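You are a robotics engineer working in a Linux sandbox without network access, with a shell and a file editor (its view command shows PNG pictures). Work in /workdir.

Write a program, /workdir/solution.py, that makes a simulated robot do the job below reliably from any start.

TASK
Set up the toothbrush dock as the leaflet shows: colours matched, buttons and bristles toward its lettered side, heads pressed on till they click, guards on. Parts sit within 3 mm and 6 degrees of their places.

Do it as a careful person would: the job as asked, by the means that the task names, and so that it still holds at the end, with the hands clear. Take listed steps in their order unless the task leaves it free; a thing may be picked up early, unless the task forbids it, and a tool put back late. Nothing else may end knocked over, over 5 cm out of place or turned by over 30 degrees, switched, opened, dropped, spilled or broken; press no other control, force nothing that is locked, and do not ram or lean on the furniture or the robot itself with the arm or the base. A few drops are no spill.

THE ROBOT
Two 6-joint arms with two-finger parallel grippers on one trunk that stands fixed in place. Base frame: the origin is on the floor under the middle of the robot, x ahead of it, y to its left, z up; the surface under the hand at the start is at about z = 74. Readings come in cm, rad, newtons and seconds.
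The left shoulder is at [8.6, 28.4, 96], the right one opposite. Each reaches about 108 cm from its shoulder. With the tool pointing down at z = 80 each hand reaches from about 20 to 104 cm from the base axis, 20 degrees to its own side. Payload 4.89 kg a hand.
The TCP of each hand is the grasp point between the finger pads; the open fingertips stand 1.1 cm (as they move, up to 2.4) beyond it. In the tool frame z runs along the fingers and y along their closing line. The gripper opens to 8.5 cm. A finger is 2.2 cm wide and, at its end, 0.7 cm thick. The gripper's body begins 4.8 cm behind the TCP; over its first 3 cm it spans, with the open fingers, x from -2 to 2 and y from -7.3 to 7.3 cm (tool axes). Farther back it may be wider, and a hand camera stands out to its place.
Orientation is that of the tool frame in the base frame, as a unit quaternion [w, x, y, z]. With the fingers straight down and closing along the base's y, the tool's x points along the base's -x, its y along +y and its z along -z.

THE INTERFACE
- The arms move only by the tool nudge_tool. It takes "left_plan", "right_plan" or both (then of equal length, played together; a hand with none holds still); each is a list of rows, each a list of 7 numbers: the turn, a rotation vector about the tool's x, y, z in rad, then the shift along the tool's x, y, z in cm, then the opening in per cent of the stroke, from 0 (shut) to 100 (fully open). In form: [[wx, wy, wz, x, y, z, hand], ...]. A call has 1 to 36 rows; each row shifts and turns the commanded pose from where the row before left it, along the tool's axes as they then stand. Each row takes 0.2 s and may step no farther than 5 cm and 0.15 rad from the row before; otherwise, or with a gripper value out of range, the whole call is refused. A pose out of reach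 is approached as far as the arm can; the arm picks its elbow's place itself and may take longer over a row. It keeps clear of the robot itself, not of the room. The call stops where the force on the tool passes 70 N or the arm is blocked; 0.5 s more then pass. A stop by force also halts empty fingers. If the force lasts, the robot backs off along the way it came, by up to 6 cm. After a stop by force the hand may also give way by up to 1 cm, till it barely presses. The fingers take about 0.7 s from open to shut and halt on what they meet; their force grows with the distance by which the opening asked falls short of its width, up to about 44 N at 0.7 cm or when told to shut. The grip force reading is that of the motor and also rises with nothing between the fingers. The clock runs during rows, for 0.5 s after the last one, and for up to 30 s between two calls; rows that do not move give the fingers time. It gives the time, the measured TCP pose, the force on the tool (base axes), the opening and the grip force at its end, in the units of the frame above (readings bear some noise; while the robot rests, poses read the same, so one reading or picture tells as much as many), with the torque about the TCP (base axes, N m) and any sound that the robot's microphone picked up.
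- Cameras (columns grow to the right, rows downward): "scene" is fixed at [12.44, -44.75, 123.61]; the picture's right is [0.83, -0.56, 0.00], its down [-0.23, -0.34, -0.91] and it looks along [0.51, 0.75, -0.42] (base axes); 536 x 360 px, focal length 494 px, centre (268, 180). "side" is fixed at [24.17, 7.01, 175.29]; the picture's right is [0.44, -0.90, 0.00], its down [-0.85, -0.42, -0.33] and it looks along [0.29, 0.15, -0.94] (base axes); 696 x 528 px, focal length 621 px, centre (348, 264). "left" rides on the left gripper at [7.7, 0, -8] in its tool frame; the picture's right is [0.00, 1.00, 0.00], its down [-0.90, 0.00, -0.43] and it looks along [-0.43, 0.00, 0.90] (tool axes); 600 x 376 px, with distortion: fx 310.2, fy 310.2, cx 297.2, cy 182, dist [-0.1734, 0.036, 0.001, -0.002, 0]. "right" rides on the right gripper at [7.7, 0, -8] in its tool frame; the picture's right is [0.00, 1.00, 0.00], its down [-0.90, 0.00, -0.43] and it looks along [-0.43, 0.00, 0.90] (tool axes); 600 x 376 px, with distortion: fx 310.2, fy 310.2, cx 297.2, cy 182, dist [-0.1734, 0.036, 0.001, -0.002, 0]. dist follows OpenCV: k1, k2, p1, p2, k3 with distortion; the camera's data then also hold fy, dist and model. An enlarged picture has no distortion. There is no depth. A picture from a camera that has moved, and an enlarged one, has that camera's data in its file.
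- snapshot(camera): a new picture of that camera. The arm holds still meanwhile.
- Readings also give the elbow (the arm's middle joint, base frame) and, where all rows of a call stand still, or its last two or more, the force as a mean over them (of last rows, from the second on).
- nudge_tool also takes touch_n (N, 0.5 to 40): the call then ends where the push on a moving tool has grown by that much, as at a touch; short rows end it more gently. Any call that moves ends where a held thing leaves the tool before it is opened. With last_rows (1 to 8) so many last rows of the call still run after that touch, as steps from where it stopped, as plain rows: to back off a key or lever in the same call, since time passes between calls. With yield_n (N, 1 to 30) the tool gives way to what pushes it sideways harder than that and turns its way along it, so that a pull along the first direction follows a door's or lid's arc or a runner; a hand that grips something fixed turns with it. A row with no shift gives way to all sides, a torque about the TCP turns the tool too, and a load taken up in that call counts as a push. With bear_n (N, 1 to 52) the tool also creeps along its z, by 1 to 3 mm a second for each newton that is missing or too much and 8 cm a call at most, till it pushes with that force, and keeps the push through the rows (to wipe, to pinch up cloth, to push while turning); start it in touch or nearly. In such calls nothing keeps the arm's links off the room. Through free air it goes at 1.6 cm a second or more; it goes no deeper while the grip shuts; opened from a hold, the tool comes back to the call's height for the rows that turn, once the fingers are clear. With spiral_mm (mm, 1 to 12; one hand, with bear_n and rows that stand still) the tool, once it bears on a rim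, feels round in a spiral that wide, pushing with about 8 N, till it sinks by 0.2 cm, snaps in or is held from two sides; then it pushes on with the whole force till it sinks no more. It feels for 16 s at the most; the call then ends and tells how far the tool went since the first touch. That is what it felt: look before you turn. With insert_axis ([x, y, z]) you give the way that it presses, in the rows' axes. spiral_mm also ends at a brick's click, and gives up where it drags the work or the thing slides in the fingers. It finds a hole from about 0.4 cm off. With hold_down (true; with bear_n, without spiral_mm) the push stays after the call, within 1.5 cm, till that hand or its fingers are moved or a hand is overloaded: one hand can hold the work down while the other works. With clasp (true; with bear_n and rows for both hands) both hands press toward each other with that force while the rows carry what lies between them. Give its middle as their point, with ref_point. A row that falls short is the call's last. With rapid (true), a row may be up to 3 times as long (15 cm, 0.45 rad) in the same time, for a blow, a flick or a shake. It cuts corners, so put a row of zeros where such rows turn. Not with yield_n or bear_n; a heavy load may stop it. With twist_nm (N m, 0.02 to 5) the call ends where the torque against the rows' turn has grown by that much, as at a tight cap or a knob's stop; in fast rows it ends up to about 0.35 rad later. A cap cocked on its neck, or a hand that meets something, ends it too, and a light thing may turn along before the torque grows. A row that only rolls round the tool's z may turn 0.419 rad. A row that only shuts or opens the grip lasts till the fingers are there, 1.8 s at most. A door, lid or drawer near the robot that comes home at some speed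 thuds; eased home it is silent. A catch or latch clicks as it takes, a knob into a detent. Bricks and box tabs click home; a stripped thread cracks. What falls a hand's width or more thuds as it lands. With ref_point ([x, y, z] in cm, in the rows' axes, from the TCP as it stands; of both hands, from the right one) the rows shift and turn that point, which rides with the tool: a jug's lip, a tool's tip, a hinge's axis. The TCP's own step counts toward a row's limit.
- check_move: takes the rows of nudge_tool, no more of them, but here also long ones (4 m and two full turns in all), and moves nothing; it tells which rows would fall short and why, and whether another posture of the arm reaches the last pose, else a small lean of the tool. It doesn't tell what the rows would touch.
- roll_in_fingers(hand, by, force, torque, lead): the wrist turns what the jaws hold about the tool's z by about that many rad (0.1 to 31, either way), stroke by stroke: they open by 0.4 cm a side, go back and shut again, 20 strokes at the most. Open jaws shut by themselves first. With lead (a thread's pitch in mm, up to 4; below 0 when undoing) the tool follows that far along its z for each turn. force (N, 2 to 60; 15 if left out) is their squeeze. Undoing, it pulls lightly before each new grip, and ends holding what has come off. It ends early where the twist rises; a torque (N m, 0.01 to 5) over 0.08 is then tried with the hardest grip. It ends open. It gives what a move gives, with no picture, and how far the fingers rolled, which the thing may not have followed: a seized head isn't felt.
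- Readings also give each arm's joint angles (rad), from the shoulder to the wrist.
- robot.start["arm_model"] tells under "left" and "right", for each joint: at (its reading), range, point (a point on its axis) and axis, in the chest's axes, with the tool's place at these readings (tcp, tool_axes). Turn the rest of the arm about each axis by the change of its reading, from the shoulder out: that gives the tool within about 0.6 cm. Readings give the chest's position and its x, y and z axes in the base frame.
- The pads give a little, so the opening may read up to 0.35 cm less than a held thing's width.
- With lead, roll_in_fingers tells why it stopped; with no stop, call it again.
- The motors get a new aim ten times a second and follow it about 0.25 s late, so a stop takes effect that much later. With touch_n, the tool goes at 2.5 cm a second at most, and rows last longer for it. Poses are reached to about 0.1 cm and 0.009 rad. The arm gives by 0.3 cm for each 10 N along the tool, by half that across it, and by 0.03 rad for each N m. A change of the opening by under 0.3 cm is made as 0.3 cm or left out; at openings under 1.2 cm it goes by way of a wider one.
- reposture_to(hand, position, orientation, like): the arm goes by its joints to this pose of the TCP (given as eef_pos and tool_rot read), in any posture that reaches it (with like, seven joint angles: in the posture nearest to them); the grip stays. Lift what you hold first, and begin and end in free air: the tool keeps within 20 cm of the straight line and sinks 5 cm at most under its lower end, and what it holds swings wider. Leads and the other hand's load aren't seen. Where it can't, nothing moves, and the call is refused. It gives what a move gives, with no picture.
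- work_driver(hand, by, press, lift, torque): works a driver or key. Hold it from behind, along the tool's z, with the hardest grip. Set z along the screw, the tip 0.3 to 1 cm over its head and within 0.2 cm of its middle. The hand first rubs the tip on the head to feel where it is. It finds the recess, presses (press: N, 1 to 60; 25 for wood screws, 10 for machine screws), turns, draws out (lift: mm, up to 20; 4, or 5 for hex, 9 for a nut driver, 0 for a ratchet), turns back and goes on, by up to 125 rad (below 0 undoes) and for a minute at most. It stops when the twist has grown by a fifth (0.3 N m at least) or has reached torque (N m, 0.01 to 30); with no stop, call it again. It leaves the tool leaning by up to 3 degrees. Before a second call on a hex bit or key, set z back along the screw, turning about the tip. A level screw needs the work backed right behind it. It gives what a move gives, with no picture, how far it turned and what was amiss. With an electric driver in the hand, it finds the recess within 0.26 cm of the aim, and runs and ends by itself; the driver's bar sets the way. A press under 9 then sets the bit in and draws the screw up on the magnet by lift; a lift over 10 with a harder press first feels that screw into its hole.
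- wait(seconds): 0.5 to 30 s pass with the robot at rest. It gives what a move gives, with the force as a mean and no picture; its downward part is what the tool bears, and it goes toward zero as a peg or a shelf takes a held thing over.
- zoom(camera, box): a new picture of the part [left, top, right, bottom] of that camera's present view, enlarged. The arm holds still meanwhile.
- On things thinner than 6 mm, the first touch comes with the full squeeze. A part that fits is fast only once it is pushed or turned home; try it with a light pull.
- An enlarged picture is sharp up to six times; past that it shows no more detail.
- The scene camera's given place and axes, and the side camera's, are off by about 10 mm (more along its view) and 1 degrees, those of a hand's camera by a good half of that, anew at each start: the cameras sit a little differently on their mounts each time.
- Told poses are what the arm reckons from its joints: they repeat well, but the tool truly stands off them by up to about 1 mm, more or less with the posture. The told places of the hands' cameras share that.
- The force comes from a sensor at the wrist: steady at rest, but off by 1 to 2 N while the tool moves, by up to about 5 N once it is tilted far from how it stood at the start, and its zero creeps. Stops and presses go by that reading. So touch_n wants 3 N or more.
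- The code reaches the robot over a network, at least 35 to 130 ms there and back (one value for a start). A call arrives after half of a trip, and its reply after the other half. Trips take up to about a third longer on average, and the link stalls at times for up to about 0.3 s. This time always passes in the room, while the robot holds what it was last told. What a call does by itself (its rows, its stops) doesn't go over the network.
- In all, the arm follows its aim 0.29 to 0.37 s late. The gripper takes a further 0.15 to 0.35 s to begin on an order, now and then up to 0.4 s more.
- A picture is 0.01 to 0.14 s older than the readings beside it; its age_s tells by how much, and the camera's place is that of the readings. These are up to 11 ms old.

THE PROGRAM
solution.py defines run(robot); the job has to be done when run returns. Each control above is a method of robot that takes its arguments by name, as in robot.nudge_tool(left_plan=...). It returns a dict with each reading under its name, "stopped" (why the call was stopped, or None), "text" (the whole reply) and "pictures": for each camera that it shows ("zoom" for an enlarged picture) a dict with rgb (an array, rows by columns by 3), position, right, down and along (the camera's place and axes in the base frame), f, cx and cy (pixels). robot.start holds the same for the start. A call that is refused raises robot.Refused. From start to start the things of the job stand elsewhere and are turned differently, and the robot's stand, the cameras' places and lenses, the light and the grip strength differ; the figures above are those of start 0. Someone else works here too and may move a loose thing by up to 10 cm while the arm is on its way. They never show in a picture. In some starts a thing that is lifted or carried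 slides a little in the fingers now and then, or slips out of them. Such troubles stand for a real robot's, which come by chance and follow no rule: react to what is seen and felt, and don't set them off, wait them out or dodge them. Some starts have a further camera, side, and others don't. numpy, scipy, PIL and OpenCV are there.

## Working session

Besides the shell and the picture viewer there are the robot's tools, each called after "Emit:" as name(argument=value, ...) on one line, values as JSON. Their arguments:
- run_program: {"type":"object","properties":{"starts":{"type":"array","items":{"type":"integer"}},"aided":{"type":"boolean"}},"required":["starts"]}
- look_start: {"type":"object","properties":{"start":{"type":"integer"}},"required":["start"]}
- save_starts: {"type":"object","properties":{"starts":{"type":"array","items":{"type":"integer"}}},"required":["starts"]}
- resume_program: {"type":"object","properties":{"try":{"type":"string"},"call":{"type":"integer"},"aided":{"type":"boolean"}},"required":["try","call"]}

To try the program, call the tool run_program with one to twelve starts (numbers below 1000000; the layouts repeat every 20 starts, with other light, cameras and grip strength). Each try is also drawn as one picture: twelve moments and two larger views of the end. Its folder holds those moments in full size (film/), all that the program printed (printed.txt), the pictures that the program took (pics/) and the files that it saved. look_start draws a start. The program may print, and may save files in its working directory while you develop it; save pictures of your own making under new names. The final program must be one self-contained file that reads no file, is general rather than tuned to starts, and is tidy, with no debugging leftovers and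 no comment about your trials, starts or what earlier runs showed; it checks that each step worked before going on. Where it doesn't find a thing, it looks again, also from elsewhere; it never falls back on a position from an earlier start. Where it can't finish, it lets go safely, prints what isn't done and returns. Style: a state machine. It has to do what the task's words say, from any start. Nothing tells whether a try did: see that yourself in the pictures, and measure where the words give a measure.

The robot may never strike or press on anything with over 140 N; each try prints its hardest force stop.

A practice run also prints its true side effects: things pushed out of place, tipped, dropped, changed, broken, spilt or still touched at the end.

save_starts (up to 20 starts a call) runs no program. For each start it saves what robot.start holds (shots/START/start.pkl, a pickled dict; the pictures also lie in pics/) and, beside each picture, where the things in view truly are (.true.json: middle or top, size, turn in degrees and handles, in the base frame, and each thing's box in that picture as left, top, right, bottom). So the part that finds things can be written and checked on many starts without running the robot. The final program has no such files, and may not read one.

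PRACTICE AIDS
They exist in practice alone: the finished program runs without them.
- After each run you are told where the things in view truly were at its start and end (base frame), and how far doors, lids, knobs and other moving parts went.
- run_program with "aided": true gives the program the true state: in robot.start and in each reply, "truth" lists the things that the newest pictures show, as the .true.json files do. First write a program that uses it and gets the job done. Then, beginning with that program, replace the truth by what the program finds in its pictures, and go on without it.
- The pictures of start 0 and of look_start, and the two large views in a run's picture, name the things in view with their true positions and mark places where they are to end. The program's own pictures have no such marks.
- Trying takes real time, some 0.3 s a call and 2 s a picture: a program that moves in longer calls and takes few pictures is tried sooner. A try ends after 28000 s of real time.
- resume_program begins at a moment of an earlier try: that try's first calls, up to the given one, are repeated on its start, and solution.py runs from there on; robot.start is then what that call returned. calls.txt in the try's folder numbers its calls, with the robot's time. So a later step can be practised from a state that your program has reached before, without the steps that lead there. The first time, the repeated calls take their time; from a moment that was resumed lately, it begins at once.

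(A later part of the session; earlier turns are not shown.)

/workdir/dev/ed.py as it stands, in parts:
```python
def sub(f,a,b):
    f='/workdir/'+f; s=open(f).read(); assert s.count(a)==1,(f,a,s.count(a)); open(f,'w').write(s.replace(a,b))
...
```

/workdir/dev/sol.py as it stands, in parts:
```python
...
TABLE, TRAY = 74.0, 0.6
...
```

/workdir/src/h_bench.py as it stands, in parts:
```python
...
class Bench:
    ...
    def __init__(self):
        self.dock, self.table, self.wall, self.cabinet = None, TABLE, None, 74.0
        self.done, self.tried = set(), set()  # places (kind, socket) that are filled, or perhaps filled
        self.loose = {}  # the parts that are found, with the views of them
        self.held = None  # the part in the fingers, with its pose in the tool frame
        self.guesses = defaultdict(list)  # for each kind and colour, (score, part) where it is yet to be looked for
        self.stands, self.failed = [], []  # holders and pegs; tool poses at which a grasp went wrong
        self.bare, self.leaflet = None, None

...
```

```bash
cd /workdir && cat src/d_arm.py src/f_survey.py; cat dev/resume.py dev/lab3.py dev/mkstate.py dev/lib.py
```

```text
# ----------------------------------------------------------------------------------------- arm

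SHOULDER = np.array([6.0, 42.0, 96.0])
UPPER_ARM, FOREARM, WRIST_ASIDE, WRIST_BACK, HAND = 42.5, 39.2, 13.4, 10.0, 24.2
STROKE = 8.5
DOWN = np.diag([1.0, -1.0, -1.0, 1.0])  # fingers down, camera toward +x
# What is in the arm's way: balls (x, y, z, radius), the floor's height, the y of the wall on the right,
# and the x beyond which the links have to stay low, under the wall cabinet.
Space = namedtuple("Space", "balls floor wall cabinet")
UNDER_CABINET = 128.0
PARKED = np.array([24.0, -21.0, 118.0])  # where the right hand waits
PARKED_BALLS = np.array([(*PARKED + height * UP, 8.0) for height in (3, 11, 19, 27)])


class Trouble(Exception):
    """A step did not work out."""


class OutOfReach(Trouble):
    """The arm can't get to a pose."""


def fingertip(gap):
    """How far the fingertips stand beyond the TCP."""
    return np.interp(gap, (0, 1.2, 2.6, 4.2, 6.4, 8.5), (2.37, 2.41, 2.37, 2.21, 1.78, 1.08))


def hand_boxes(gap):
    """Boxes (x, y and z extents in the tool frame) round the half of the hand at positive y."""
    side, tip = gap / 2, fingertip(gap)
    return np.array([[(-1.1, 1.1), (side, side + 0.75), (tip - 3.8, tip)],
                     [(-1.1, 1.1), (side, side + 1.4), (tip - 3.8, tip - 0.6)],
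                     [(-1.5, 1.5), (side, side + 2.3), (tip - 4.5, tip - 3.0)],
                     [(-2.0, 2.0), (side, side + 3.3), (tip - 6.2, tip - 4.1)],
                     [(-2.0, 2.0), (0, side / 2 + 5.3), (-6.5, tip - 6.2)],
                     [(-2.0, 2.0), (0, 7.3), (-9.8, -5.6)],
                     [(-4.0, 4.0), (0, 4.4), (-HAND, -6.3)],
                     [(3.0, 10.5), (0, 2.8), (-12.0, -6.0)]])


def wrist_axes(tcp, along):
    """The wrist's centre, the normal of the arm's plane and the axis of the wrist's middle joint."""
    wrist = tcp - HAND * along
    x, y = (wrist - SHOULDER)[:, :2].T
    swing = np.arctan2(y, x) + np.arcsin(np.minimum(WRIST_ASIDE / np.hypot(x, y), 1))
    left = np.c_[-np.sin(swing), np.cos(swing), 0 * swing]
    return wrist, left, unit(np.cross(along, left))


def posture(poses, cabinet=np.inf):
    """For tool poses: whether the arm reaches them, the wrist's roll and points along the links."""
    across, along, tcp = poses[:, :3, 0], poses[:, :3, 2], poses[:, :3, 3]
    wrist, left, out = wrist_axes(tcp, along)
    roll = np.arctan2((across * np.cross(out, along)).sum(1), -(across * out).sum(1))
    knuckle = wrist - WRIST_BACK * out
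    forearm_end = knuckle + WRIST_ASIDE * left
    span, toward = norm(forearm_end - SHOULDER, axis=1), unit(forearm_end - SHOULDER)
    ahead = np.minimum((span ** 2 + UPPER_ARM ** 2 - FOREARM ** 2) / (2 * span), UPPER_ARM)[:, None]
    elbow = SHOULDER + ahead * toward + np.sqrt(UPPER_ARM ** 2 - ahead ** 2) * np.cross(toward, left)
    bones = ((forearm_end, elbow, 8), (knuckle, forearm_end, 3), (wrist, knuckle, 3))
    links = np.stack([a + (b - a) * n / count for a, b, count in bones for n in range(count)], 1)
    reached = ((span < UPPER_ARM + FOREARM - 1.0) & (span > 22) & (abs(roll) < 2.9)
               & (abs((along * left).sum(1)) < 0.8)
               & ((forearm_end - SHOULDER) * np.cross(left, UP) > 0)[:, 0]
               & (links[..., ::2] < (cabinet, UNDER_CABINET)).any(2).all(1))
    return reached, roll, links


def between(start, end, step=2.0, step_turn=0.1):
    """Poses along the straight way to the end; the wrist rolls the way that its range allows."""
    roll = posture(np.array([start, end]))[1]
    lean = np.arccos(np.clip(start[:3, 2] @ end[:3, 2], -1, 1))
    way = norm(end[:3, 3] - start[:3, 3])
    count = int(max(way / step, (abs(roll[1] - roll[0]) + 1.5 * lean + way / 40) / step_turn)) + 1
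    share = np.arange(1, count + 1)[:, None] / count
    tcp = start[:3, 3] + share * (end[:3, 3] - start[:3, 3])
    along = unit(start[:3, 2] + share * (end[:3, 2] - start[:3, 2]))
    out, roll = wrist_axes(tcp, along)[2], roll[0] + share * (roll[1] - roll[0])
    across = np.sin(roll) * np.cross(out, along) - np.cos(roll) * out
    poses = np.tile(np.eye(4), (count, 1, 1))
    poses[:, :3] = np.stack([across, np.cross(along, across), along, tcp], 2)
    return poses


def clearance(poses, gap, space, load=None):
    """How far hand, arm and load (balls in the tool frame) stay from the balls, for each pose.

    It is far below zero where a pose is out of reach or the hand meets the floor or the wall.
    """
    poses, (balls, floor, wall, cabinet) = np.asarray(poses).reshape(-1, 4, 4), space
    reached, _, links = posture(poses, cabinet)
    boxes = hand_boxes(gap)
    corners = np.array([block(x, (-y[1], y[1]), z) for x, y, z in boxes])
    rightmost, lowest = (np.einsum("nj,bcj->nbc", poses[:, axis, :3], corners).min(2) + poses[:, axis, 3:]
                         for axis in (1, 2))
    spare = np.r_[0.08, 0.08, np.full(len(boxes) - 2, 1.55)]
    reached &= ((lowest - spare > floor) & (rightmost > wall + 1)).all(1) & (links[..., 2].min(1) > floor + 8)
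    room = np.full(len(poses), -9.0)
    for n in np.flatnonzero(reached):
        local = (balls[:, :3] - poses[n, :3, 3]) @ poses[n, :3, :3]
        folded = np.c_[local[:, 0], abs(local[:, 1]), local[:, 2]][:, None]
        outside = np.maximum(np.maximum(boxes[..., 0] - folded, folded - boxes[..., 1]), 0)
        gaps = [norm(outside, axis=2), norm(balls[:, None, :3] - links[n], axis=2) - 5.2]
        if load is not None:
            gaps.append(norm(local[:, None] - load[:, :3], axis=2) - load[:, 3])
        room[n] = (np.hstack(gaps).min(1) - balls[:, 3]).min()
    return room


def raised(pose, height, cabinet):
    """The pose lifted to a height, and drawn toward the shoulder if it is then out of reach."""
    pose = shift(z=max(height - pose[2, 3], 0)) @ pose
    inward = frame(np.r_[unit((SHOULDER - pose[:3, 3])[:2]), 0])
    for _ in range(15):
        if posture(pose[None], cabinet)[0][0]:
            break
        pose = inward @ pose
    return pose


def tool_pose(reply, side="left"):
    w, x, y, z = reply[side + "_tool_rot"]
    return frame(reply[side + "_eef_pos"], Rotation.from_quat([x, y, z, w]).as_matrix())


class Arm:
    """Moves the left arm, and keeps track of the pose that it was last told to take."""

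    def __init__(self, robot):
        self.robot, self.reply = robot, robot.start
        self.aim, self.opening, self.sounds = self.pose, 100.0, []

    @property
    def pose(self):
        return tool_pose(self.reply)

    @property
    def gap(self):
        return self.reply["left_finger_gap"]

    @property
    def push(self):
        """The upward force on the tool."""
        return self.reply["left_force"][2]

    def park_other(self):
        """Draws the right hand back from the table."""
        start = tool_pose(self.reply, "right")
        way = start[:3, :3].T @ (PARKED - start[:3, 3])
        count = int(norm(way) / 3) + 1
        self.reply = self.robot.nudge_tool(right_plan=[[0, 0, 0, *(way / count).tolist(), 100]] * count)

    def play(self, poses, **options):
        """Runs through the poses. Gives the reason if the robot stopped on the way."""
        rows = []
        for pose in poses:
            step = untwist(inv(self.aim) @ pose).tolist()
            rows.append(step[3:] + step[:3] + [self.opening])
            self.aim = pose
        for first in range(0, len(rows), 36):
            self.reply = self.robot.nudge_tool(left_plan=rows[first:first + 36], **options)
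            self.sounds.append(self.reply.get("heard") or "")
            if self.reply["stopped"]:
                self.aim = self.pose
                return self.reply["stopped"]
        return None

    def move(self, *goals, step=3.0, **options):
        """Goes straight from goal to goal, with a short rest at each."""
        poses = [self.aim]
        for goal in goals:
            poses += [*between(poses[-1], goal, step, 0.12), goal, goal]
        stopped = self.play(poses[1:-1], **options)
        if stopped:
            raise Trouble(stopped)
        miss, give = untwist(inv(self.aim) @ self.pose), 1 + norm(self.reply["left_force"]) / 15
        if norm(miss[:3]) > 0.7 * give or norm(miss[3:]) > 0.05 * give:
            self.aim = self.pose
            raise OutOfReach("the arm fell short")

    def withdraw(self, height, cabinet):
        """Rises to a height; if the arm can't do so straight, it returns to the posture it began in."""
        self.aim = self.pose
        try:
            self.move(raised(self.aim, height, cabinet), step=2)
        except Trouble:
            start = self.robot.start
            self.reply = self.robot.reposture_to(hand="left", position=start["left_eef_pos"],
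                                                 orientation=start["left_tool_rot"], like=start["left_joint angles"])
            self.aim = self.pose

    def lower(self, depth, step=0.2, touch=4.0):
        """Goes straight down till it touches. Gives whether it did."""
        stopped = self.play(between(self.aim, shift(z=-depth) @ self.aim, step), touch_n=touch)
        if stopped and "left the tool" in stopped:
            raise Trouble(stopped)
        return bool(stopped)

    def press(self, force):
        """Pushes down, little by little, till something clicks or the force is reached; then eases off."""
        rest, self.sounds = self.push, []
        for _ in range(24):
            self.move(shift(z=-0.2) @ self.aim)
            clicked = any("snap" in sound or "click" in sound for sound in self.sounds)
            if self.push - rest > (18 if clicked else force):
                break
        self.move(shift(z=self.pose[2, 3] - self.aim[2, 3]) @ self.aim, step=0.3)
        return clicked

    def grip(self, gap):
        self.opening = float(np.clip(100 * gap / STROKE, 0, 100))
        self.play([self.aim])
        self.play([self.aim] * 2)


# -------------------------------------------------------------------------------------- survey

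CELL = 0.25
GRID = np.stack(np.meshgrid(np.arange(28, 108, CELL), np.arange(-57, 98, CELL), indexing="ij"), -1)
# Heights on a part's axis at which it is looked for.
SPINES = {"handle": (3.0, 5.0, 7.0, 10.0, 12.0), "ring": (0.6,), "head": (1.0, 2.5, 4.5, 6.0, 7.0),
          "guard": (1.3,)}


def disc(radius):
    reach = np.arange(-int(radius), int(radius) + 1)
    return (np.hypot(reach, reach[:, None]) <= radius).astype(np.uint8)


def opened(image, radius):
    """The image without what is bright and narrower than twice the radius."""
    return cv2.morphologyEx(image, cv2.MORPH_OPEN, disc(radius))


def offset(chart, way):
    """The chart with the value from some way off at each cell."""
    return cv2.warpAffine(chart, np.array([[1, 0, -way[1] / CELL], [0, 1, -way[0] / CELL]]), chart.shape[::-1])


def away_from(places, distance):
    """The cells that lie farther than a distance from all of the places."""
    return np.all([norm(GRID - place[:2], axis=2) > distance for place in places], 0)


def largest_patch(mask):
    count, labels, stats, _ = cv2.connectedComponentsWithStats(mask.astype(np.uint8))
    return labels == 1 + (stats[1:, cv2.CC_STAT_AREA].argmax() if count > 1 else 0)


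def steepest_fall(chart, distances, cells):
    """The distance above zero at which the chart, as a mean over the cells, falls most steeply."""
    cells = cells & (distances > 0)
    steps = (distances[cells] / CELL).astype(int)
    profile = np.bincount(steps, chart[cells]) / np.maximum(np.bincount(steps), 1)
    return (np.argmax(profile[:-4] - profile[4:]) + 2.5) * CELL


def best_poses(charts, poses, least, apart):
    """From one chart of scores for each pose: the best places as (score, pose there), best first."""
    best, which = np.zeros(GRID.shape[:2]), np.zeros(GRID.shape[:2], int)
    for n, chart in enumerate(charts):
        which[chart > best] = n
        best = np.maximum(best, chart)
    while best.max() > least:
        row, column = np.unravel_index(best.argmax(), best.shape)
        yield best[row, column], shift(*GRID[row, column]) @ poses[which[row, column]]
        best[norm(GRID - GRID[row, column], axis=2) < apart] = 0


def free_pixels(view, known=()):
    """1 where neither the hand nor the known things cover the view."""
    solids = [placed(pose, piece.points) for pose, piece in view.hand()]
    solids += [placed(part.pose, piece.points) for part in known for piece in part.shape]
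    free = np.ones(view.raw.shape[:2], np.float32)
    for points in solids:
        corners = cv2.convexHull(view.project(points).round().astype(np.int32))
        cv2.fillConvexPoly(free, corners, 0)
        cv2.polylines(free, [corners], True, 0, int(0.5 * view.scale(points.mean(0))) + 1)
    free[[0, -1]] = free[:, [0, -1]] = 0
    return free


def stands_out(view, colour):
    """How much each pixel looks like a small thing of a colour."""
    if colour != "white":
        return view.tint(colour)
    pale = view.rgb.min(2)
    return ramp(pale / (opened(pale, view.f / 22) + 0.05), 1.08, 1.35) * ramp(view.hsv[1], 0.4, 0.2)


class Survey:
    """Wide views of the table, laid over each other on level planes."""

    def __init__(self, views):
        self.views = views

    def charter(self, layer, known=()):
        """A function that charts a layer of the views at a height, as a mean over those that see it."""
        masks = [free_pixels(view, known)[..., None] for view in self.views]
        stacks = [np.dstack([np.atleast_3d(layer(view)) * mask, mask]) for view, mask in zip(self.views, masks)]

        def chart(height):
            points = np.dstack([GRID, np.full(GRID.shape[:2], height)])
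            total = sum(sample(stack, view.project(points)) for view, stack in zip(self.views, stacks))
            return np.squeeze(total[..., :-1] / (total[..., -1:] + 0.6))

        return chart

    def docks(self):
        """Docks at the places where the four coloured marks may lie on a white ground, best first."""
        height = TABLE + DOCK_HEIGHT
        band = disc(SOCKET_MARK / CELL) - np.pad(disc(1.5 / CELL), 2).astype(np.float32)
        white = cv2.blur(self.charter(lambda view: view.tint("white"))(height), (5, 5))
        marks = {colour: cv2.filter2D(self.charter(lambda view: view.tint("pale " + colour))(height), -1,
                                      band / band.sum()) for colour in COLOURS}
        poses = [shift(z=height) @ turn("z", angle) for angle in range(0, 360, 4)]
        charts = (np.prod([offset(marks[c], placed(pose, SOCKETS[c])) for c in COLOURS], 0).clip(0) ** 0.25
                  * np.min([offset(white, placed(pose, (x, y, 0))) for x in (-3, 3) for y in (-6, 0, 6)], 0)
                  for pose in poses)
        return [Part("dock", None, pose) for _, pose in islice(best_poses(charts, poses, 0.05, 8), 2)]

    def ground(self, dock):
        """A chart of the table's top in front of the leaflet, and balls that fill the leaflet."""
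        table = dock.pose[2, 3] - DOCK_HEIGHT
        wood = self.charter(lambda view: view.tint("wood"))(table) > 0.6
        seen = self.charter(lambda view: np.float32(1))(table)
        vivid = self.charter(lambda view: np.ptp(view.rgb, axis=2))(table) / np.maximum(seen, 0.5)
        x, y = (GRID - dock.pose[:2, 3]).transpose(2, 0, 1)
        for outward, across in ((-x - 4, y), (y - 42, x), (-y - 42, x)):  # the front edge and the two ends
            wood &= outward < steepest_fall(vivid, outward, (abs(across) < 40) & (seen > 0.5))
        top = np.zeros(wood.shape, np.uint8)
        cv2.fillConvexPoly(top, cv2.convexHull(cv2.findNonZero(opened(wood.astype(np.uint8), 2.5 / CELL))), 1)
        paper = self.charter(lambda view: ramp(view.hsv[1], 0.14, 0.08) * ramp(view.hsv[2], 0.4, 0.55), [dock])(table)
        paper = ((paper > 0.5) & (GRID[..., 0] > dock.pose[0, 3] + 5)).astype(np.uint8)
        sheet = largest_patch(opened(cv2.morphologyEx(paper, cv2.MORPH_CLOSE, disc(2 / CELL)) * top, 2 / CELL))
        foot = [GRID[sheet[:, n].argmax(), n] for n in np.flatnonzero(sheet.any(0))[::10]]
        leaflet = [(x + 2 + 0.4 * z, y, table + z, 2.0) for x, y in foot for z in np.arange(1, 28, 2.5)]
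        top[np.maximum.accumulate(sheet)] = 0
        return top, np.array(leaflet).reshape(-1, 4)

    def bare(self, top, table, known):
        """A chart of how far each place on the table lies from any edge or rim."""
        middle = np.r_[GRID[top > 0].mean(0), table]
        plain = self.charter(lambda view: view.clutter(middle), known)(table + TRAY) < 0.3
        return cv2.distanceTransform(plain * cv2.erode(top, disc(2 / CELL), borderValue=0), cv2.DIST_L2, 5) * CELL

    def parts(self, kind, colour, known, table, free):
        """Where a part may stand or lie within the free cells, as (score, part)."""
        tint = colour or {"head": "white", "guard": "yellow"}[kind]
        chart = self.charter(lambda view: stands_out(view, tint), known)

        def level(height):
            soft = cv2.GaussianBlur(chart(table + 0.3 + height), (0, 0), 0.4 / CELL)
            return (soft - opened(soft, 2.5 / CELL)) * free

        poses, charts = [shift(z=table + 0.3)], [np.min([level(height) for height in SPINES[kind]], 0)]
        if len(SPINES[kind]) > 1:
            radius = BALLS[kind][0, 3]
            low = level(radius)
            for angle in range(0, 180, 6):
                poses.append(shift(z=table + 0.3 + radius) @ turn("z", angle) @ turn("y", 90)
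                             @ shift(z=-np.mean(SPINES[kind])))
                along = [offset(low, placed(poses[-1], height * UP)) for height in SPINES[kind]]
                beyond = [offset(low, placed(poses[-1], height * UP)) for height in (-1.5, SPINES[kind][-1] + 2.5)]
                charts.append(0.35 * (np.min(along, 0) + np.mean(along, 0)) - 0.7 * np.max(beyond, 0))
        found = list(islice(best_poses(charts, poses, 0.1, 2.5), 12))
        if len(poses) > 1:  # what seems to stand may lie instead
            found += [(0.9 * score, pose) for score, pose in islice(best_poses(charts[1:], poses[1:], 0.1, 2.5), 6)]
        return [(score, Part(kind, colour, pose)) for score, pose in found]




def run(robot):
    import glob
    c = Counted(robot); c.start = {**robot.start, **c.snapshot(camera='left')}
    job = DBG['job'] = Job(c); b, e = job.bench, job.eye
    key = None
    for f in sorted(glob.glob('/workdir/dev/states/*.pkl')):
        st = pickle.load(open(f, 'rb'))
        if abs(st['time'] - robot.start['time_s']) < 0.6: key = f; break
    print('state', key, robot.start['time_s'])
    b.done, b.tried, b.dock, b.table = set(st['done']), set(st['tried']), Part(*st['dock']), st['table']
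    b.stands = [Part(*s) for s in st['stands']]; b.cabinet = b.dock.pose[0, 3] + 21
    e.error, e.gains = st["eye"][1:3]; job.calibrated = True
    job.arm.opening = st['opening']; job.counts['surveys'] = 1
    job.start = lambda: job.survey
    if 'HOOK' in globals(): HOOK(job)
    job.run()


def HOOK(job):
    globals()['MOST_TROUBLES'] = 5
    stock0 = job.take_stock; kind = job.bench.step
    def take_stock(): return job.finish if job.bench.step != kind else stock0()
    job.take_stock = take_stock
"""mkstate.py RUN CALL : state for resuming RUN at CALL (last state saved at or before it)."""
import sys,os; sys.path.insert(0,'/workdir/dev')
from lib import *
run,call=sys.argv[1],int(sys.argv[2]); os.makedirs('/workdir/dev/states',exist_ok=True)
t=float(open(glob.glob(f'/workdir/runs/{run}*/calls.txt')[0]).read().split('\n')[call-1].split()[1])
if glob.glob(f'/workdir/runs/{run}*/s0*.pkl'): st=state(run,call)
else:
    P=zooms(run); eye=FakeEye(); eye.mount=state('026_start41',100)['eye'][0]
    V=[View(p,8.5,None,eye) for p in P[:15]]; eye.balance(V[:8]); dock=Survey(V[:8]).docks()[0]; print('rms',eye.calibrate(dock,V[8:15]),pstr(dock.pose))
    st=dict(done=eval(sys.argv[3]),tried=set(),dock=('dock',None,dock.pose),table=dock.pose[2,3]-DOCK_HEIGHT,stands=state('026_start41',500)['stands'],eye=(eye.mount,eye.error,eye.gains,1),opening=35.)
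st['time']=t; pickle.dump(st,open(f'/workdir/dev/states/{run}_{call}.pkl','wb')); print(t,sorted(st['done']),st['tried'],st['opening'])
import sys,glob,pickle,time
sys.path[:0]=['/workdir','/workdir/dev']
from mont import mont
exec(''.join(open(f).read() for f in sorted(glob.glob('/workdir/src/[a-z]_*.py'))))
_src=open('/workdir/dev/collect.py').read(); exec(_src[:_src.index('def run')])
np.set_printoptions(precision=3,suppress=True,linewidth=200)
class FakeEye(Eye):
    def __init__(s): s.error=np.eye(4); s.gains=np.full(3,1/255,'f4')
def load(run):
    rec,T=pickle.load(open(glob.glob(f'/workdir/runs/{run}*/rec.pkl')[0],'rb'))
    eye=FakeEye(); V={}
    ms=[inv(r[3])@camera_pose(r[1]) for r in rec]; eye.mount=ms[0]@twist(np.mean([untwist(inv(ms[0])@m) for m in ms],0))
    for tag,pic,gap,pose,aim in rec: V.setdefault(tag,[]).append(View(pic,gap,None,eye)); V[tag][-1].aim=aim
    eye.balance(V['survey']); parts=truth_parts(T); dock=[p for p in parts if p.kind=='dock'][0]
    true=dock.pose.copy(); eye.rms=eye.calibrate(dock,V['cal']); eye.off=dock.pose@inv(true)
    return eye,V,parts,dock
def draw(view,parts,text='',**kw):
    im=np.clip(view.raw*view.eye.gains*230,0,255).astype('u1').copy()
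    for p in parts:
        l=outline(p,view,.1,**kw)
        for u in view.project(l.points): cv2.circle(im,(int(u[0]*8),int(u[1]*8)),8,(255,0,0) if p.colour!='orange' else (0,0,255),-1,cv2.LINE_AA,3)
    cv2.putText(im,text,(4,18),0,.6,(255,0,255),2); return im
def unpack(vs,e):
    eye=FakeEye(); eye.mount,eye.error,eye.gains=e[:3]
    return eye,[View(p,g,None if h is None else Part(*h),eye) for p,g,h in vs]
def fit(run,n):
    d=pickle.load(open(glob.glob(f'/workdir/runs/{run}*/f{n:03d}.pkl')[0],'rb'))
    d['eye'],d['views']=unpack(d['views'],d['eye']); d['guess']=Part(*d['guess']); d['others']=[Part(*o) for o in d['others']]; d['part']=d['guess'].at(d['pose']); return d
def pstr(P): return f"{P[:3,3]} y{heading(P):.1f} t{np.degrees(np.arccos(np.clip(P[2,2],-1,1))):.1f}"
def survey(run,n):
    vs,e,done=pickle.load(open(glob.glob(f'/workdir/runs/{run}*/survey{n}.pkl')[0],'rb'))
    eye,views=unpack(vs,e); s=Survey(views); b=Bench(); b.done=done; b.dock=s.docks()[0]; return s,b
def state(run,call):
    f=[f for f in sorted(glob.glob(f'/workdir/runs/{run}*/s0*.pkl')) if int(f[-8:-4])<=call][-1]; return pickle.load(open(f,'rb'))
def bench_at(run,n,call):
    st=state(run,call); vs,e,_=pickle.load(open(glob.glob(f'/workdir/runs/{run}*/survey{n}.pkl')[0],'rb')); eye,views=unpack(vs,e)
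    b=Bench(); b.done,b.tried,b.dock,b.table=set(st['done']),set(st['tried']),Part(*st['dock']),st['table']; b.stands=[Part(*s) for s in st['stands']]; b.cabinet=b.dock.pose[0,3]+21
    b.chart(Survey(views)); return b
import json
def zooms(run):
    r=sorted(glob.glob(f'/workdir/runs/{run}*'))[0]; out=[]
    for f in sorted(glob.glob(r+'/pics/*_zoom.json'),key=lambda f:int(f.split('/')[-1].split('_')[0]))[:31]:
        p=json.load(open(f)); p['rgb']=cv2.imread(f[:-4]+'png')[:,:,::-1].copy(); out.append(p)
    return out
def calset(run,second=False):
    P=zooms(run); st=pickle.load(open(sorted(glob.glob(sorted(glob.glob(f'/workdir/runs/{run}*'))[0]+'/s0*.pkl'))[-1],'rb')); eye=FakeEye(); eye.mount=st['eye'][0]
    V=[View(p,8.5,None,eye) for p in P]; V=V[15:] if second else V; eye.balance(V[:8]); return eye,Survey(V[:8]),V[8:15]
```

```bash
cd /workdir && python3 - <<'E'
exec(open('dev/ed.py').read())
sub('src/h_bench.py',"self.bare, self.leaflet = None, None","self.bare, self.leaflet = None, np.zeros((0, 4))")
E
./build.sh dev/debug.py dev/resume.py dev/lab3.py && ls dev/states && cat dev/debug.py | head -80; cat dev/lab1.py dev/inject.py
```

```text
025_start101_540.pkl
026_start40_361.pkl
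026_start43_414.pkl
026_start46_363.pkl
026_start47_360.pkl


# ---- development hooks
import pickle, time, os, traceback
np.set_printoptions(precision=2, suppress=True, linewidth=200)
_LOG = []
def print(*a):
    with open('log.txt', 'a') as f: f.write(' '.join(map(str, a)) + '\n')
DBG = dict(n=0, calls=0, job=None)
def _draw(view, parts, text, **kw):
    im = np.clip(view.raw * view.eye.gains * 230, 0, 255).astype('u1').copy()
    for p in parts:
        for u in view.project(outline(p, view, .1, **kw).points):
            cv2.circle(im, (int(u[0] * 8), int(u[1] * 8)), 6, (255, 0, 0) if p.colour != 'orange' else (0, 0, 255), -1, cv2.LINE_AA, 3)
    cv2.putText(im, text, (4, 18), 0, .55, (255, 0, 255), 2); return im
def _pose(P):
    return f"{P[:3,3]} y{heading(P):.1f} t{np.degrees(np.arccos(np.clip(P[2,2],-1,1))):.1f}"
def _pack(v): return (dict(rgb=v.raw,f=v.f,cx=v.centre[0],cy=v.centre[1],position=v.told[:3,3],right=v.told[:3,0],down=v.told[:3,1],along=v.told[:3,2]),v.gap,None if v.held is None else (v.held.kind,v.held.colour,v.held.pose))
def _truth(p):
    T = [t for t in DBG.get('truth', []) if p.kind in t['name'].split()[-1]]
    if not T: return ''
    c = p.middle - (0, 0, 1.8) * np.array(p.kind == 'dock'); t = min(T, key=lambda t: norm(np.array(t['centre']) - c))
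    return f" | T{np.array(t['centre'])-c} y{t['yaw']-90:.0f} t{t['tilt']}"
def _note(tag, guess, views, m, extra, **kw):
    DBG['n'] += 1; n = DBG['n']; e = DBG['job'].eye
    print(f"   #{n} {tag} {m.part} {_pose(m.part.pose)} d{(m.part.middle-guess.middle)} e{m.edges:.2f} ev{m.evidence:.0f}{'' if (m.sure if tag == 'recognise' else m.good) else ' BAD'}{_truth(m.part)}")
    cv2.imwrite(f"f{n:03d}.jpg", np.hstack([_draw(v, [m.part], f"{n} {tag}", **kw) for v in views])[:, :, ::-1])
    pickle.dump(dict(tag=tag, guess=(guess.kind, guess.colour, guess.pose), pose=m.part.pose, views=[_pack(v) for v in views], eye=(e.mount, e.error, e.gains),
                     others=[(p.kind, p.colour, p.pose) for p in kw.get('others', ())], extra=extra), open(f"f{n:03d}.pkl", 'wb'))
_locate, _recognise = locate, recognise
def locate(guesses, views, reach, heights, play, basis=None, **o):
    import sys
    m = _locate(guesses, views, reach, heights, play, basis, **o); who = sys._getframe(1).f_code.co_name
    if who in ('approach', 'measure_seat', 'dock_at', 'review', 'search_dock'):
        _note(who, guesses[0], views, m, (reach, heights, play, basis, o.get('above')), **o)
    return m
def recognise(guess, views, reach, heights, others):
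    m = _recognise(guess, views, reach, heights, others); _note('recognise', guess, views, m, (reach, heights), others=others); return m
class Counted:
    def __init__(s, r): s.r = r; s.start = r.start; s.Refused = r.Refused
    def __getattr__(s, k):
        def f(**kw):
            DBG['calls'] += 1; r = getattr(s.r, k)(**kw)
            if 'truth' in r and r.get('pictures'): DBG['truth'] = r['truth']
            if r.get('heard'): print('   heard', r['heard'], r['left_eef_pos'], r['left_force'])
            if r['stopped']: print('   stop', r['stopped'][:75], r['left_eef_pos'], r['left_force'])
            return r
        return f
def _save(job, name):
    b = job.bench; P = lambda p: p and (p.kind, p.colour, p.pose)
    pickle.dump(dict(state=name, done=b.done, tried=b.tried, dock=P(b.dock), table=b.table, stands=[P(s) for s in b.stands], eye=(job.eye.mount, job.eye.error, job.eye.gains, job.eye.pictures, job.eye.lens),
                     aim=job.arm.aim, opening=job.arm.opening, held=P(job.held), calibrated=job.calibrated), open(f"s{DBG['calls']:04d}.pkl", 'wb'))
def _wrap(name):
    f = getattr(Job, name)
    def g(self):
        print(f"[{DBG['calls']} t{self.arm.reply['time_s']:.0f} cpu{time.process_time():.0f}] {name}")
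        if name in ('take_stock', 'recover'): _save(self, name)
        r = f(self)
        if name in ('choose', 'reconsider') and self.grasp: q = self.grasp; print(f"   {q.part} cost {q.cost:.1f} gap {q.gap:.1f} tool {_pose(q.tool@DOWN)} rel {(inv(q.tool)@q.part.pose)[:3,3]}")
        if name == 'pick' and self.held: print(f"   gap {self.arm.gap} held {_pose(DOWN@self.held.pose)}")
        if name == 'carry' and self.goal: print(f"   to {self.goal.socket} {_pose(self.goal.part.pose)} cost {self.goal.cost:.1f}")
        if name == 'calibrate': print('   ', untwist(self.eye.error), _pose(self.bench.dock.pose))
        if name == 'survey':
            e = self.eye; pickle.dump(([_pack(v) for v in self.overview.views], (e.mount, e.error, e.gains), self.bench.done), open(f"survey{self.counts['surveys']}.pkl", 'wb'))
        return r
    g.__name__ = name; setattr(Job, name, g)
for _n in 'start survey find_dock calibrate measure_dock take_stock search_dock reconsider dislodge choose approach pick carry insert press release put_down check review recover give_up let_down finish'.split(): _wrap(_n)
_in = in_fingers
def in_fingers(held, height, views, trusted=False):
    m, slid = _in(held, height, views, trusted); view = views[0]
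    _note('SLID' if slid else 'held', held.at(view.tool @ held.pose), views, m, held.pose)
    print('       in tool', _pose(DOWN @ inv(view.tool) @ m.part.pose)); return m, slid
_lu = Job.line_up
def _line(self, aside):
    r = _lu(self, aside); print('   seated tool', r); return r
Job.line_up = _line
def run(robot):
    job = DBG['job'] = Job(Counted(robot))
    if 'HOOK' in globals(): HOOK(job)
    job.run()


def HOOK(job):
    global MOST_TROUBLES
    seed = int(abs(sum(job.robot.start['left_joint angles'])) * 1000) + int(job.robot.start['pictures']['scene']['rgb'][::50, ::50].sum())
    rng = np.random.default_rng(seed); arm = job.arm; play = arm.play; L = dict(n=0, shown=False)
    class Dropped(Exception): pass
    def hooked(poses, **o):
        import sys
        names = [sys._getframe(i).f_code.co_name for i in (1, 2, 3)]
        h = job.held
        if h and h.kind == 'head' and names == ['move', 'go', 'carry'] and L['n'] < 4:
            D = job.bench.dock.pose
            near = [n for n, p in enumerate(poses) if (abs(placed(inv(D), p[:3, 3])[:2]) < (8, 15)).all()]
            if near and (o or rng.uniform() < 0.75):
                n = max(int(rng.choice(near)), 1); L['n'] += 1
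                play(poses[:n], **o); print('   INJECTED drop of', h, 'at', placed(inv(D), h.at(arm.pose @ h.pose).middle))
                arm.opening = 100 * (arm.gap + 0.6) / STROKE
                play((list(poses[n:n + 4]) + [poses[-1]] * 4)[:4]); arm.grip(0)
                raise Dropped()
        return play(poses, **o)
    arm.play = hooked
    carry0, find0, stock0 = job.carry, job.find_dock, job.take_stock
    def carry():
        try: return carry0()
        except Dropped:
            job.bench.held = None; arm.grip(3); arm.withdraw(SURVEY_HEIGHT, job.bench.cabinet)
            if job.bench.loose and L['n'] < 4: return job.choose
            L['n'] = 4; globals()['MOST_TROUBLES'] = job.counts['troubles'] + 4
            return job.recover
    def find_dock():
        r = find0()
        if L['n'] == 4 and not L['shown']:
            L['shown'] = True; b = job.bench; seen = {}
            job.look_from(placed(b.dock.pose, DOCK_TOP), Look(40, (10,)), np.r_[0:360:30])
            for k, t in enumerate([t for t in DBG['truth'] if 'head' in t['name']]):
                c = np.array(t['centre']); print('   HEAD', k, t, 'in dock', placed(inv(b.dock.pose), c))
                views = job.look_twice(around(c[None], 5), Look(28, (30, 20, 40), 17)); e = job.eye
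                pickle.dump(dict(truth=t, views=[_pack(v) for v in views], eye=(e.mount, e.error, e.gains), dock=b.dock.pose), open(f'head{k}.pkl', 'wb'))
        return r
    def take_stock():
        return job.finish if job.bench.step == 'guard' else stock0()
    job.carry, job.find_dock, job.take_stock = carry, find_dock, take_stock


def HOOK(job):
    seed = int(abs(sum(job.robot.start['left_joint angles'])) * 1000) + int(job.robot.start['pictures']['scene']['rgb'][::50, ::50].sum())
    rng = np.random.default_rng(seed); arm = job.arm; play = arm.play
    plan = {k: (int(rng.integers(4)), rng.uniform(0, 1)) for k in INJECT}; print('   inject plan', plan)
    def hooked(poses, **o):
        import sys
        names = [sys._getframe(i).f_code.co_name for i in (1, 2, 3)]
        h = job.held
        if h and h.kind in plan and names == ['move', 'go', 'carry'] and sum(k == h.kind for k, _ in job.bench.done) >= plan[h.kind][0]:
            share = plan.pop(h.kind)[1]; n = max(int(share * len(poses)), 1)
            play(poses[:n], **o); print('   INJECTED drop of', h, 'at', h.at(arm.pose @ h.pose).middle)
            arm.opening = 100 * (arm.gap + 0.6) / STROKE
            play((list(poses[n:n + 4]) + [poses[-1]] * 4)[:4]); arm.grip(0)
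            return 'the held thing left the tool (injected)'
        return play(poses, **o)
    arm.play = hooked
INJECT = ('handle', 'ring', 'head', 'guard')
```

Emit:
resume_program(try="025_start101", call=540, aided=true)

```text
start 101: the program crashed; ended at 1292 s after 18 calls; force stops 0; side effects: none; picture: runs/032_start101/film.png
truly, at the start (base frame, cm): toothbrush dock middle [54.1, 24.0, 75.8], turned -180.0 degrees; blue toothbrush handle middle [62.8, 39.7, 82.7], turned -90.0 degrees; blue marker ring middle [52.4, 44.4, 75.0], turned -69.0 degrees; bristle guard middle [54.6, -24.9, 75.7], turned 50.0 degrees; green toothbrush handle middle [62.8, 50.9, 82.7], turned -90.0 degrees; green marker ring middle [58.6, 39.8, 75.0], turned -85.0 degrees; bristle guard middle [53.0, -6.1, 75.7], turned -127.0 degrees; orange toothbrush handle middle [62.8, 34.1, 82.7], turned -90.0 degrees; orange marker ring middle [57.2, 60.9, 74.4], turned -65.0 degrees; bristle guard middle [50.1, -21.4, 75.7], turned 165.0 degrees; purple toothbrush handle middle [62.8, 45.3, 82.7], turned -90.0 degrees; purple marker ring middle [50.4, 38.3, 75.0], turned 175.0 degrees; bristle guard middle [51.1, -10.0, 75.7], turned 162.0 degrees; brush head middle [64.2, -7.2, 78.4], turned -96.0 degrees; brush head middle [63.6, -12.5, 78.4], turned -96.0 degrees; brush head middle [63.1, -17.9, 78.4], turned -96.0 degrees
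truly, at the end (base frame, cm): toothbrush dock middle [54.1, 24.0, 75.8], turned -180.0 degrees; blue toothbrush handle middle [63.1, 24.1, 83.3], turned 179.0 degrees; blue marker ring middle [63.1, 24.1, 89.1], turned -70.0 degrees; bristle guard middle [54.6, -24.9, 75.7], turned 50.0 degrees; green toothbrush handle middle [57.1, 24.0, 83.3], turned 180.0 degrees; green marker ring middle [57.1, 24.0, 89.1], turned -85.0 degrees; bristle guard middle [53.0, -6.1, 75.7], turned -127.0 degrees; orange toothbrush handle middle [51.0, 24.0, 83.3], turned 179.0 degrees; orange marker ring middle [51.1, 24.0, 89.1], turned -80.0 degrees; bristle guard middle [50.1, -21.4, 75.7], turned 165.0 degrees; purple toothbrush handle middle [45.0, 23.9, 83.3], turned 180.0 degrees; purple marker ring middle [45.1, 23.9, 89.1], turned 175.0 degrees; bristle guard middle [51.1, -10.0, 75.7], turned 162.0 degrees; brush head middle [45.0, 24.1, 93.3], turned 180.0 degrees; brush head middle [51.0, 24.2, 93.3], turned -180.0 degrees; brush head middle [57.2, 19.0, 77.1], turned -164.0 degrees
Traceback (most recent call last):
  File "solution.py", line 1992, in run
    job.run()
    ~~~~~~~^^
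  File "solution.py", line 1440, in run
    state = state()
  File "solution.py", line 1952, in g
    r = f(self)
  File "solution.py", line 1652, in find_dock
    dock = next(filter(None, map(self.dock_at, [self.bench.dock, *self.overview.docks()])), None)
  File "solution.py", line 1592, in dock_at
    views = self.look_twice(placed(guess.pose, DOCK_TOP), Look(36, (25, 15, 35)))
  File "solution.py", line 1484, in look_twice
    first = (first or self.look_from(points, look, bearing + np.r_[-40:41:20])
                      ~~~~~~~~~~~~~~^^^^^^^^^^^^^^^^^^^^^^^^^^^^^^^^^^^^^^^^^^
  File "solution.py", line 1469, in look_from
    options = viewpoints((points.min(0) + points.max(0)) / 2, look, bearings, self.eye.mount, self.arm.gap,
  File "solution.py", line 1063, in viewpoints
    room, roll = clearance(poses, gap, space, load), posture(poses)[1]
                 ~~~~~~~~~^^^^^^^^^^^^^^^^^^^^^^^^^
  File "solution.py", line 333, in clearance
    reached &= ((lowest - spare > floor) & (rightmost > wall + 1)).all(1) & (links[..., 2].min(1) > floor + 8)
                                                        ~~~~~^~~
TypeError: unsupported operand type(s) for +: 'NoneType' and 'int'
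```

```bash
cd /workdir && python3 - <<'E'
exec(open('dev/ed.py').read())
sub('src/h_bench.py',"None, TABLE, None, 74.0","None, TABLE, -np.inf, 74.0")
E
./build.sh dev/debug.py dev/resume.py dev/lab3.py
```

```text
(no output)
```

Emit:
resume_program(try="025_start101", call=540, aided=true)

```text
start 101: the program ran to its end; ended at 2823 s after 420 calls; force stops 0; side effects: none; picture: runs/033_start101/film.png
truly, at the start (base frame, cm): toothbrush dock middle [54.1, 24.0, 75.8], turned -180.0 degrees; blue toothbrush handle middle [62.8, 39.7, 82.7], turned -90.0 degrees; blue marker ring middle [52.4, 44.4, 75.0], turned -69.0 degrees; bristle guard middle [54.6, -24.9, 75.7], turned 50.0 degrees; green toothbrush handle middle [62.8, 50.9, 82.7], turned -90.0 degrees; green marker ring middle [58.6, 39.8, 75.0], turned -85.0 degrees; bristle guard middle [53.0, -6.1, 75.7], turned -127.0 degrees; orange toothbrush handle middle [62.8, 34.1, 82.7], turned -90.0 degrees; orange marker ring middle [57.2, 60.9, 74.4], turned -65.0 degrees; bristle guard middle [50.1, -21.4, 75.7], turned 165.0 degrees; purple toothbrush handle middle [62.8, 45.3, 82.7], turned -90.0 degrees; purple marker ring middle [50.4, 38.3, 75.0], turned 175.0 degrees; bristle guard middle [51.1, -10.0, 75.7], turned 162.0 degrees; brush head middle [64.2, -7.2, 78.4], turned -96.0 degrees; brush head middle [63.6, -12.5, 78.4], turned -96.0 degrees; brush head middle [63.1, -17.9, 78.4], turned -96.0 degrees
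truly, at the end (base frame, cm): toothbrush dock middle [54.1, 24.0, 75.8], turned -180.0 degrees; blue toothbrush handle middle [63.1, 24.1, 83.3], turned 179.0 degrees; blue marker ring middle [63.1, 24.1, 89.1], turned -70.0 degrees; bristle guard middle [54.6, -24.9, 75.7], turned 50.0 degrees; green toothbrush handle middle [57.1, 24.0, 83.3], turned 180.0 degrees; green marker ring middle [57.1, 24.0, 89.1], turned -85.0 degrees; bristle guard middle [53.0, -6.1, 75.7], turned -127.0 degrees; orange toothbrush handle middle [51.0, 24.0, 83.3], turned 179.0 degrees; orange marker ring middle [51.1, 24.0, 89.1], turned -80.0 degrees; bristle guard middle [50.1, -21.4, 75.7], turned 165.0 degrees; purple toothbrush handle middle [45.0, 23.9, 83.3], turned 180.0 degrees; purple marker ring middle [45.1, 23.9, 89.1], turned 175.0 degrees; bristle guard middle [51.1, -10.0, 75.7], turned 162.0 degrees; brush head middle [45.0, 24.1, 93.3], turned 180.0 degrees; brush head middle [51.0, 24.2, 93.3], turned -180.0 degrees; brush head middle [57.2, 19.0, 77.1], turned -164.0 degrees
```

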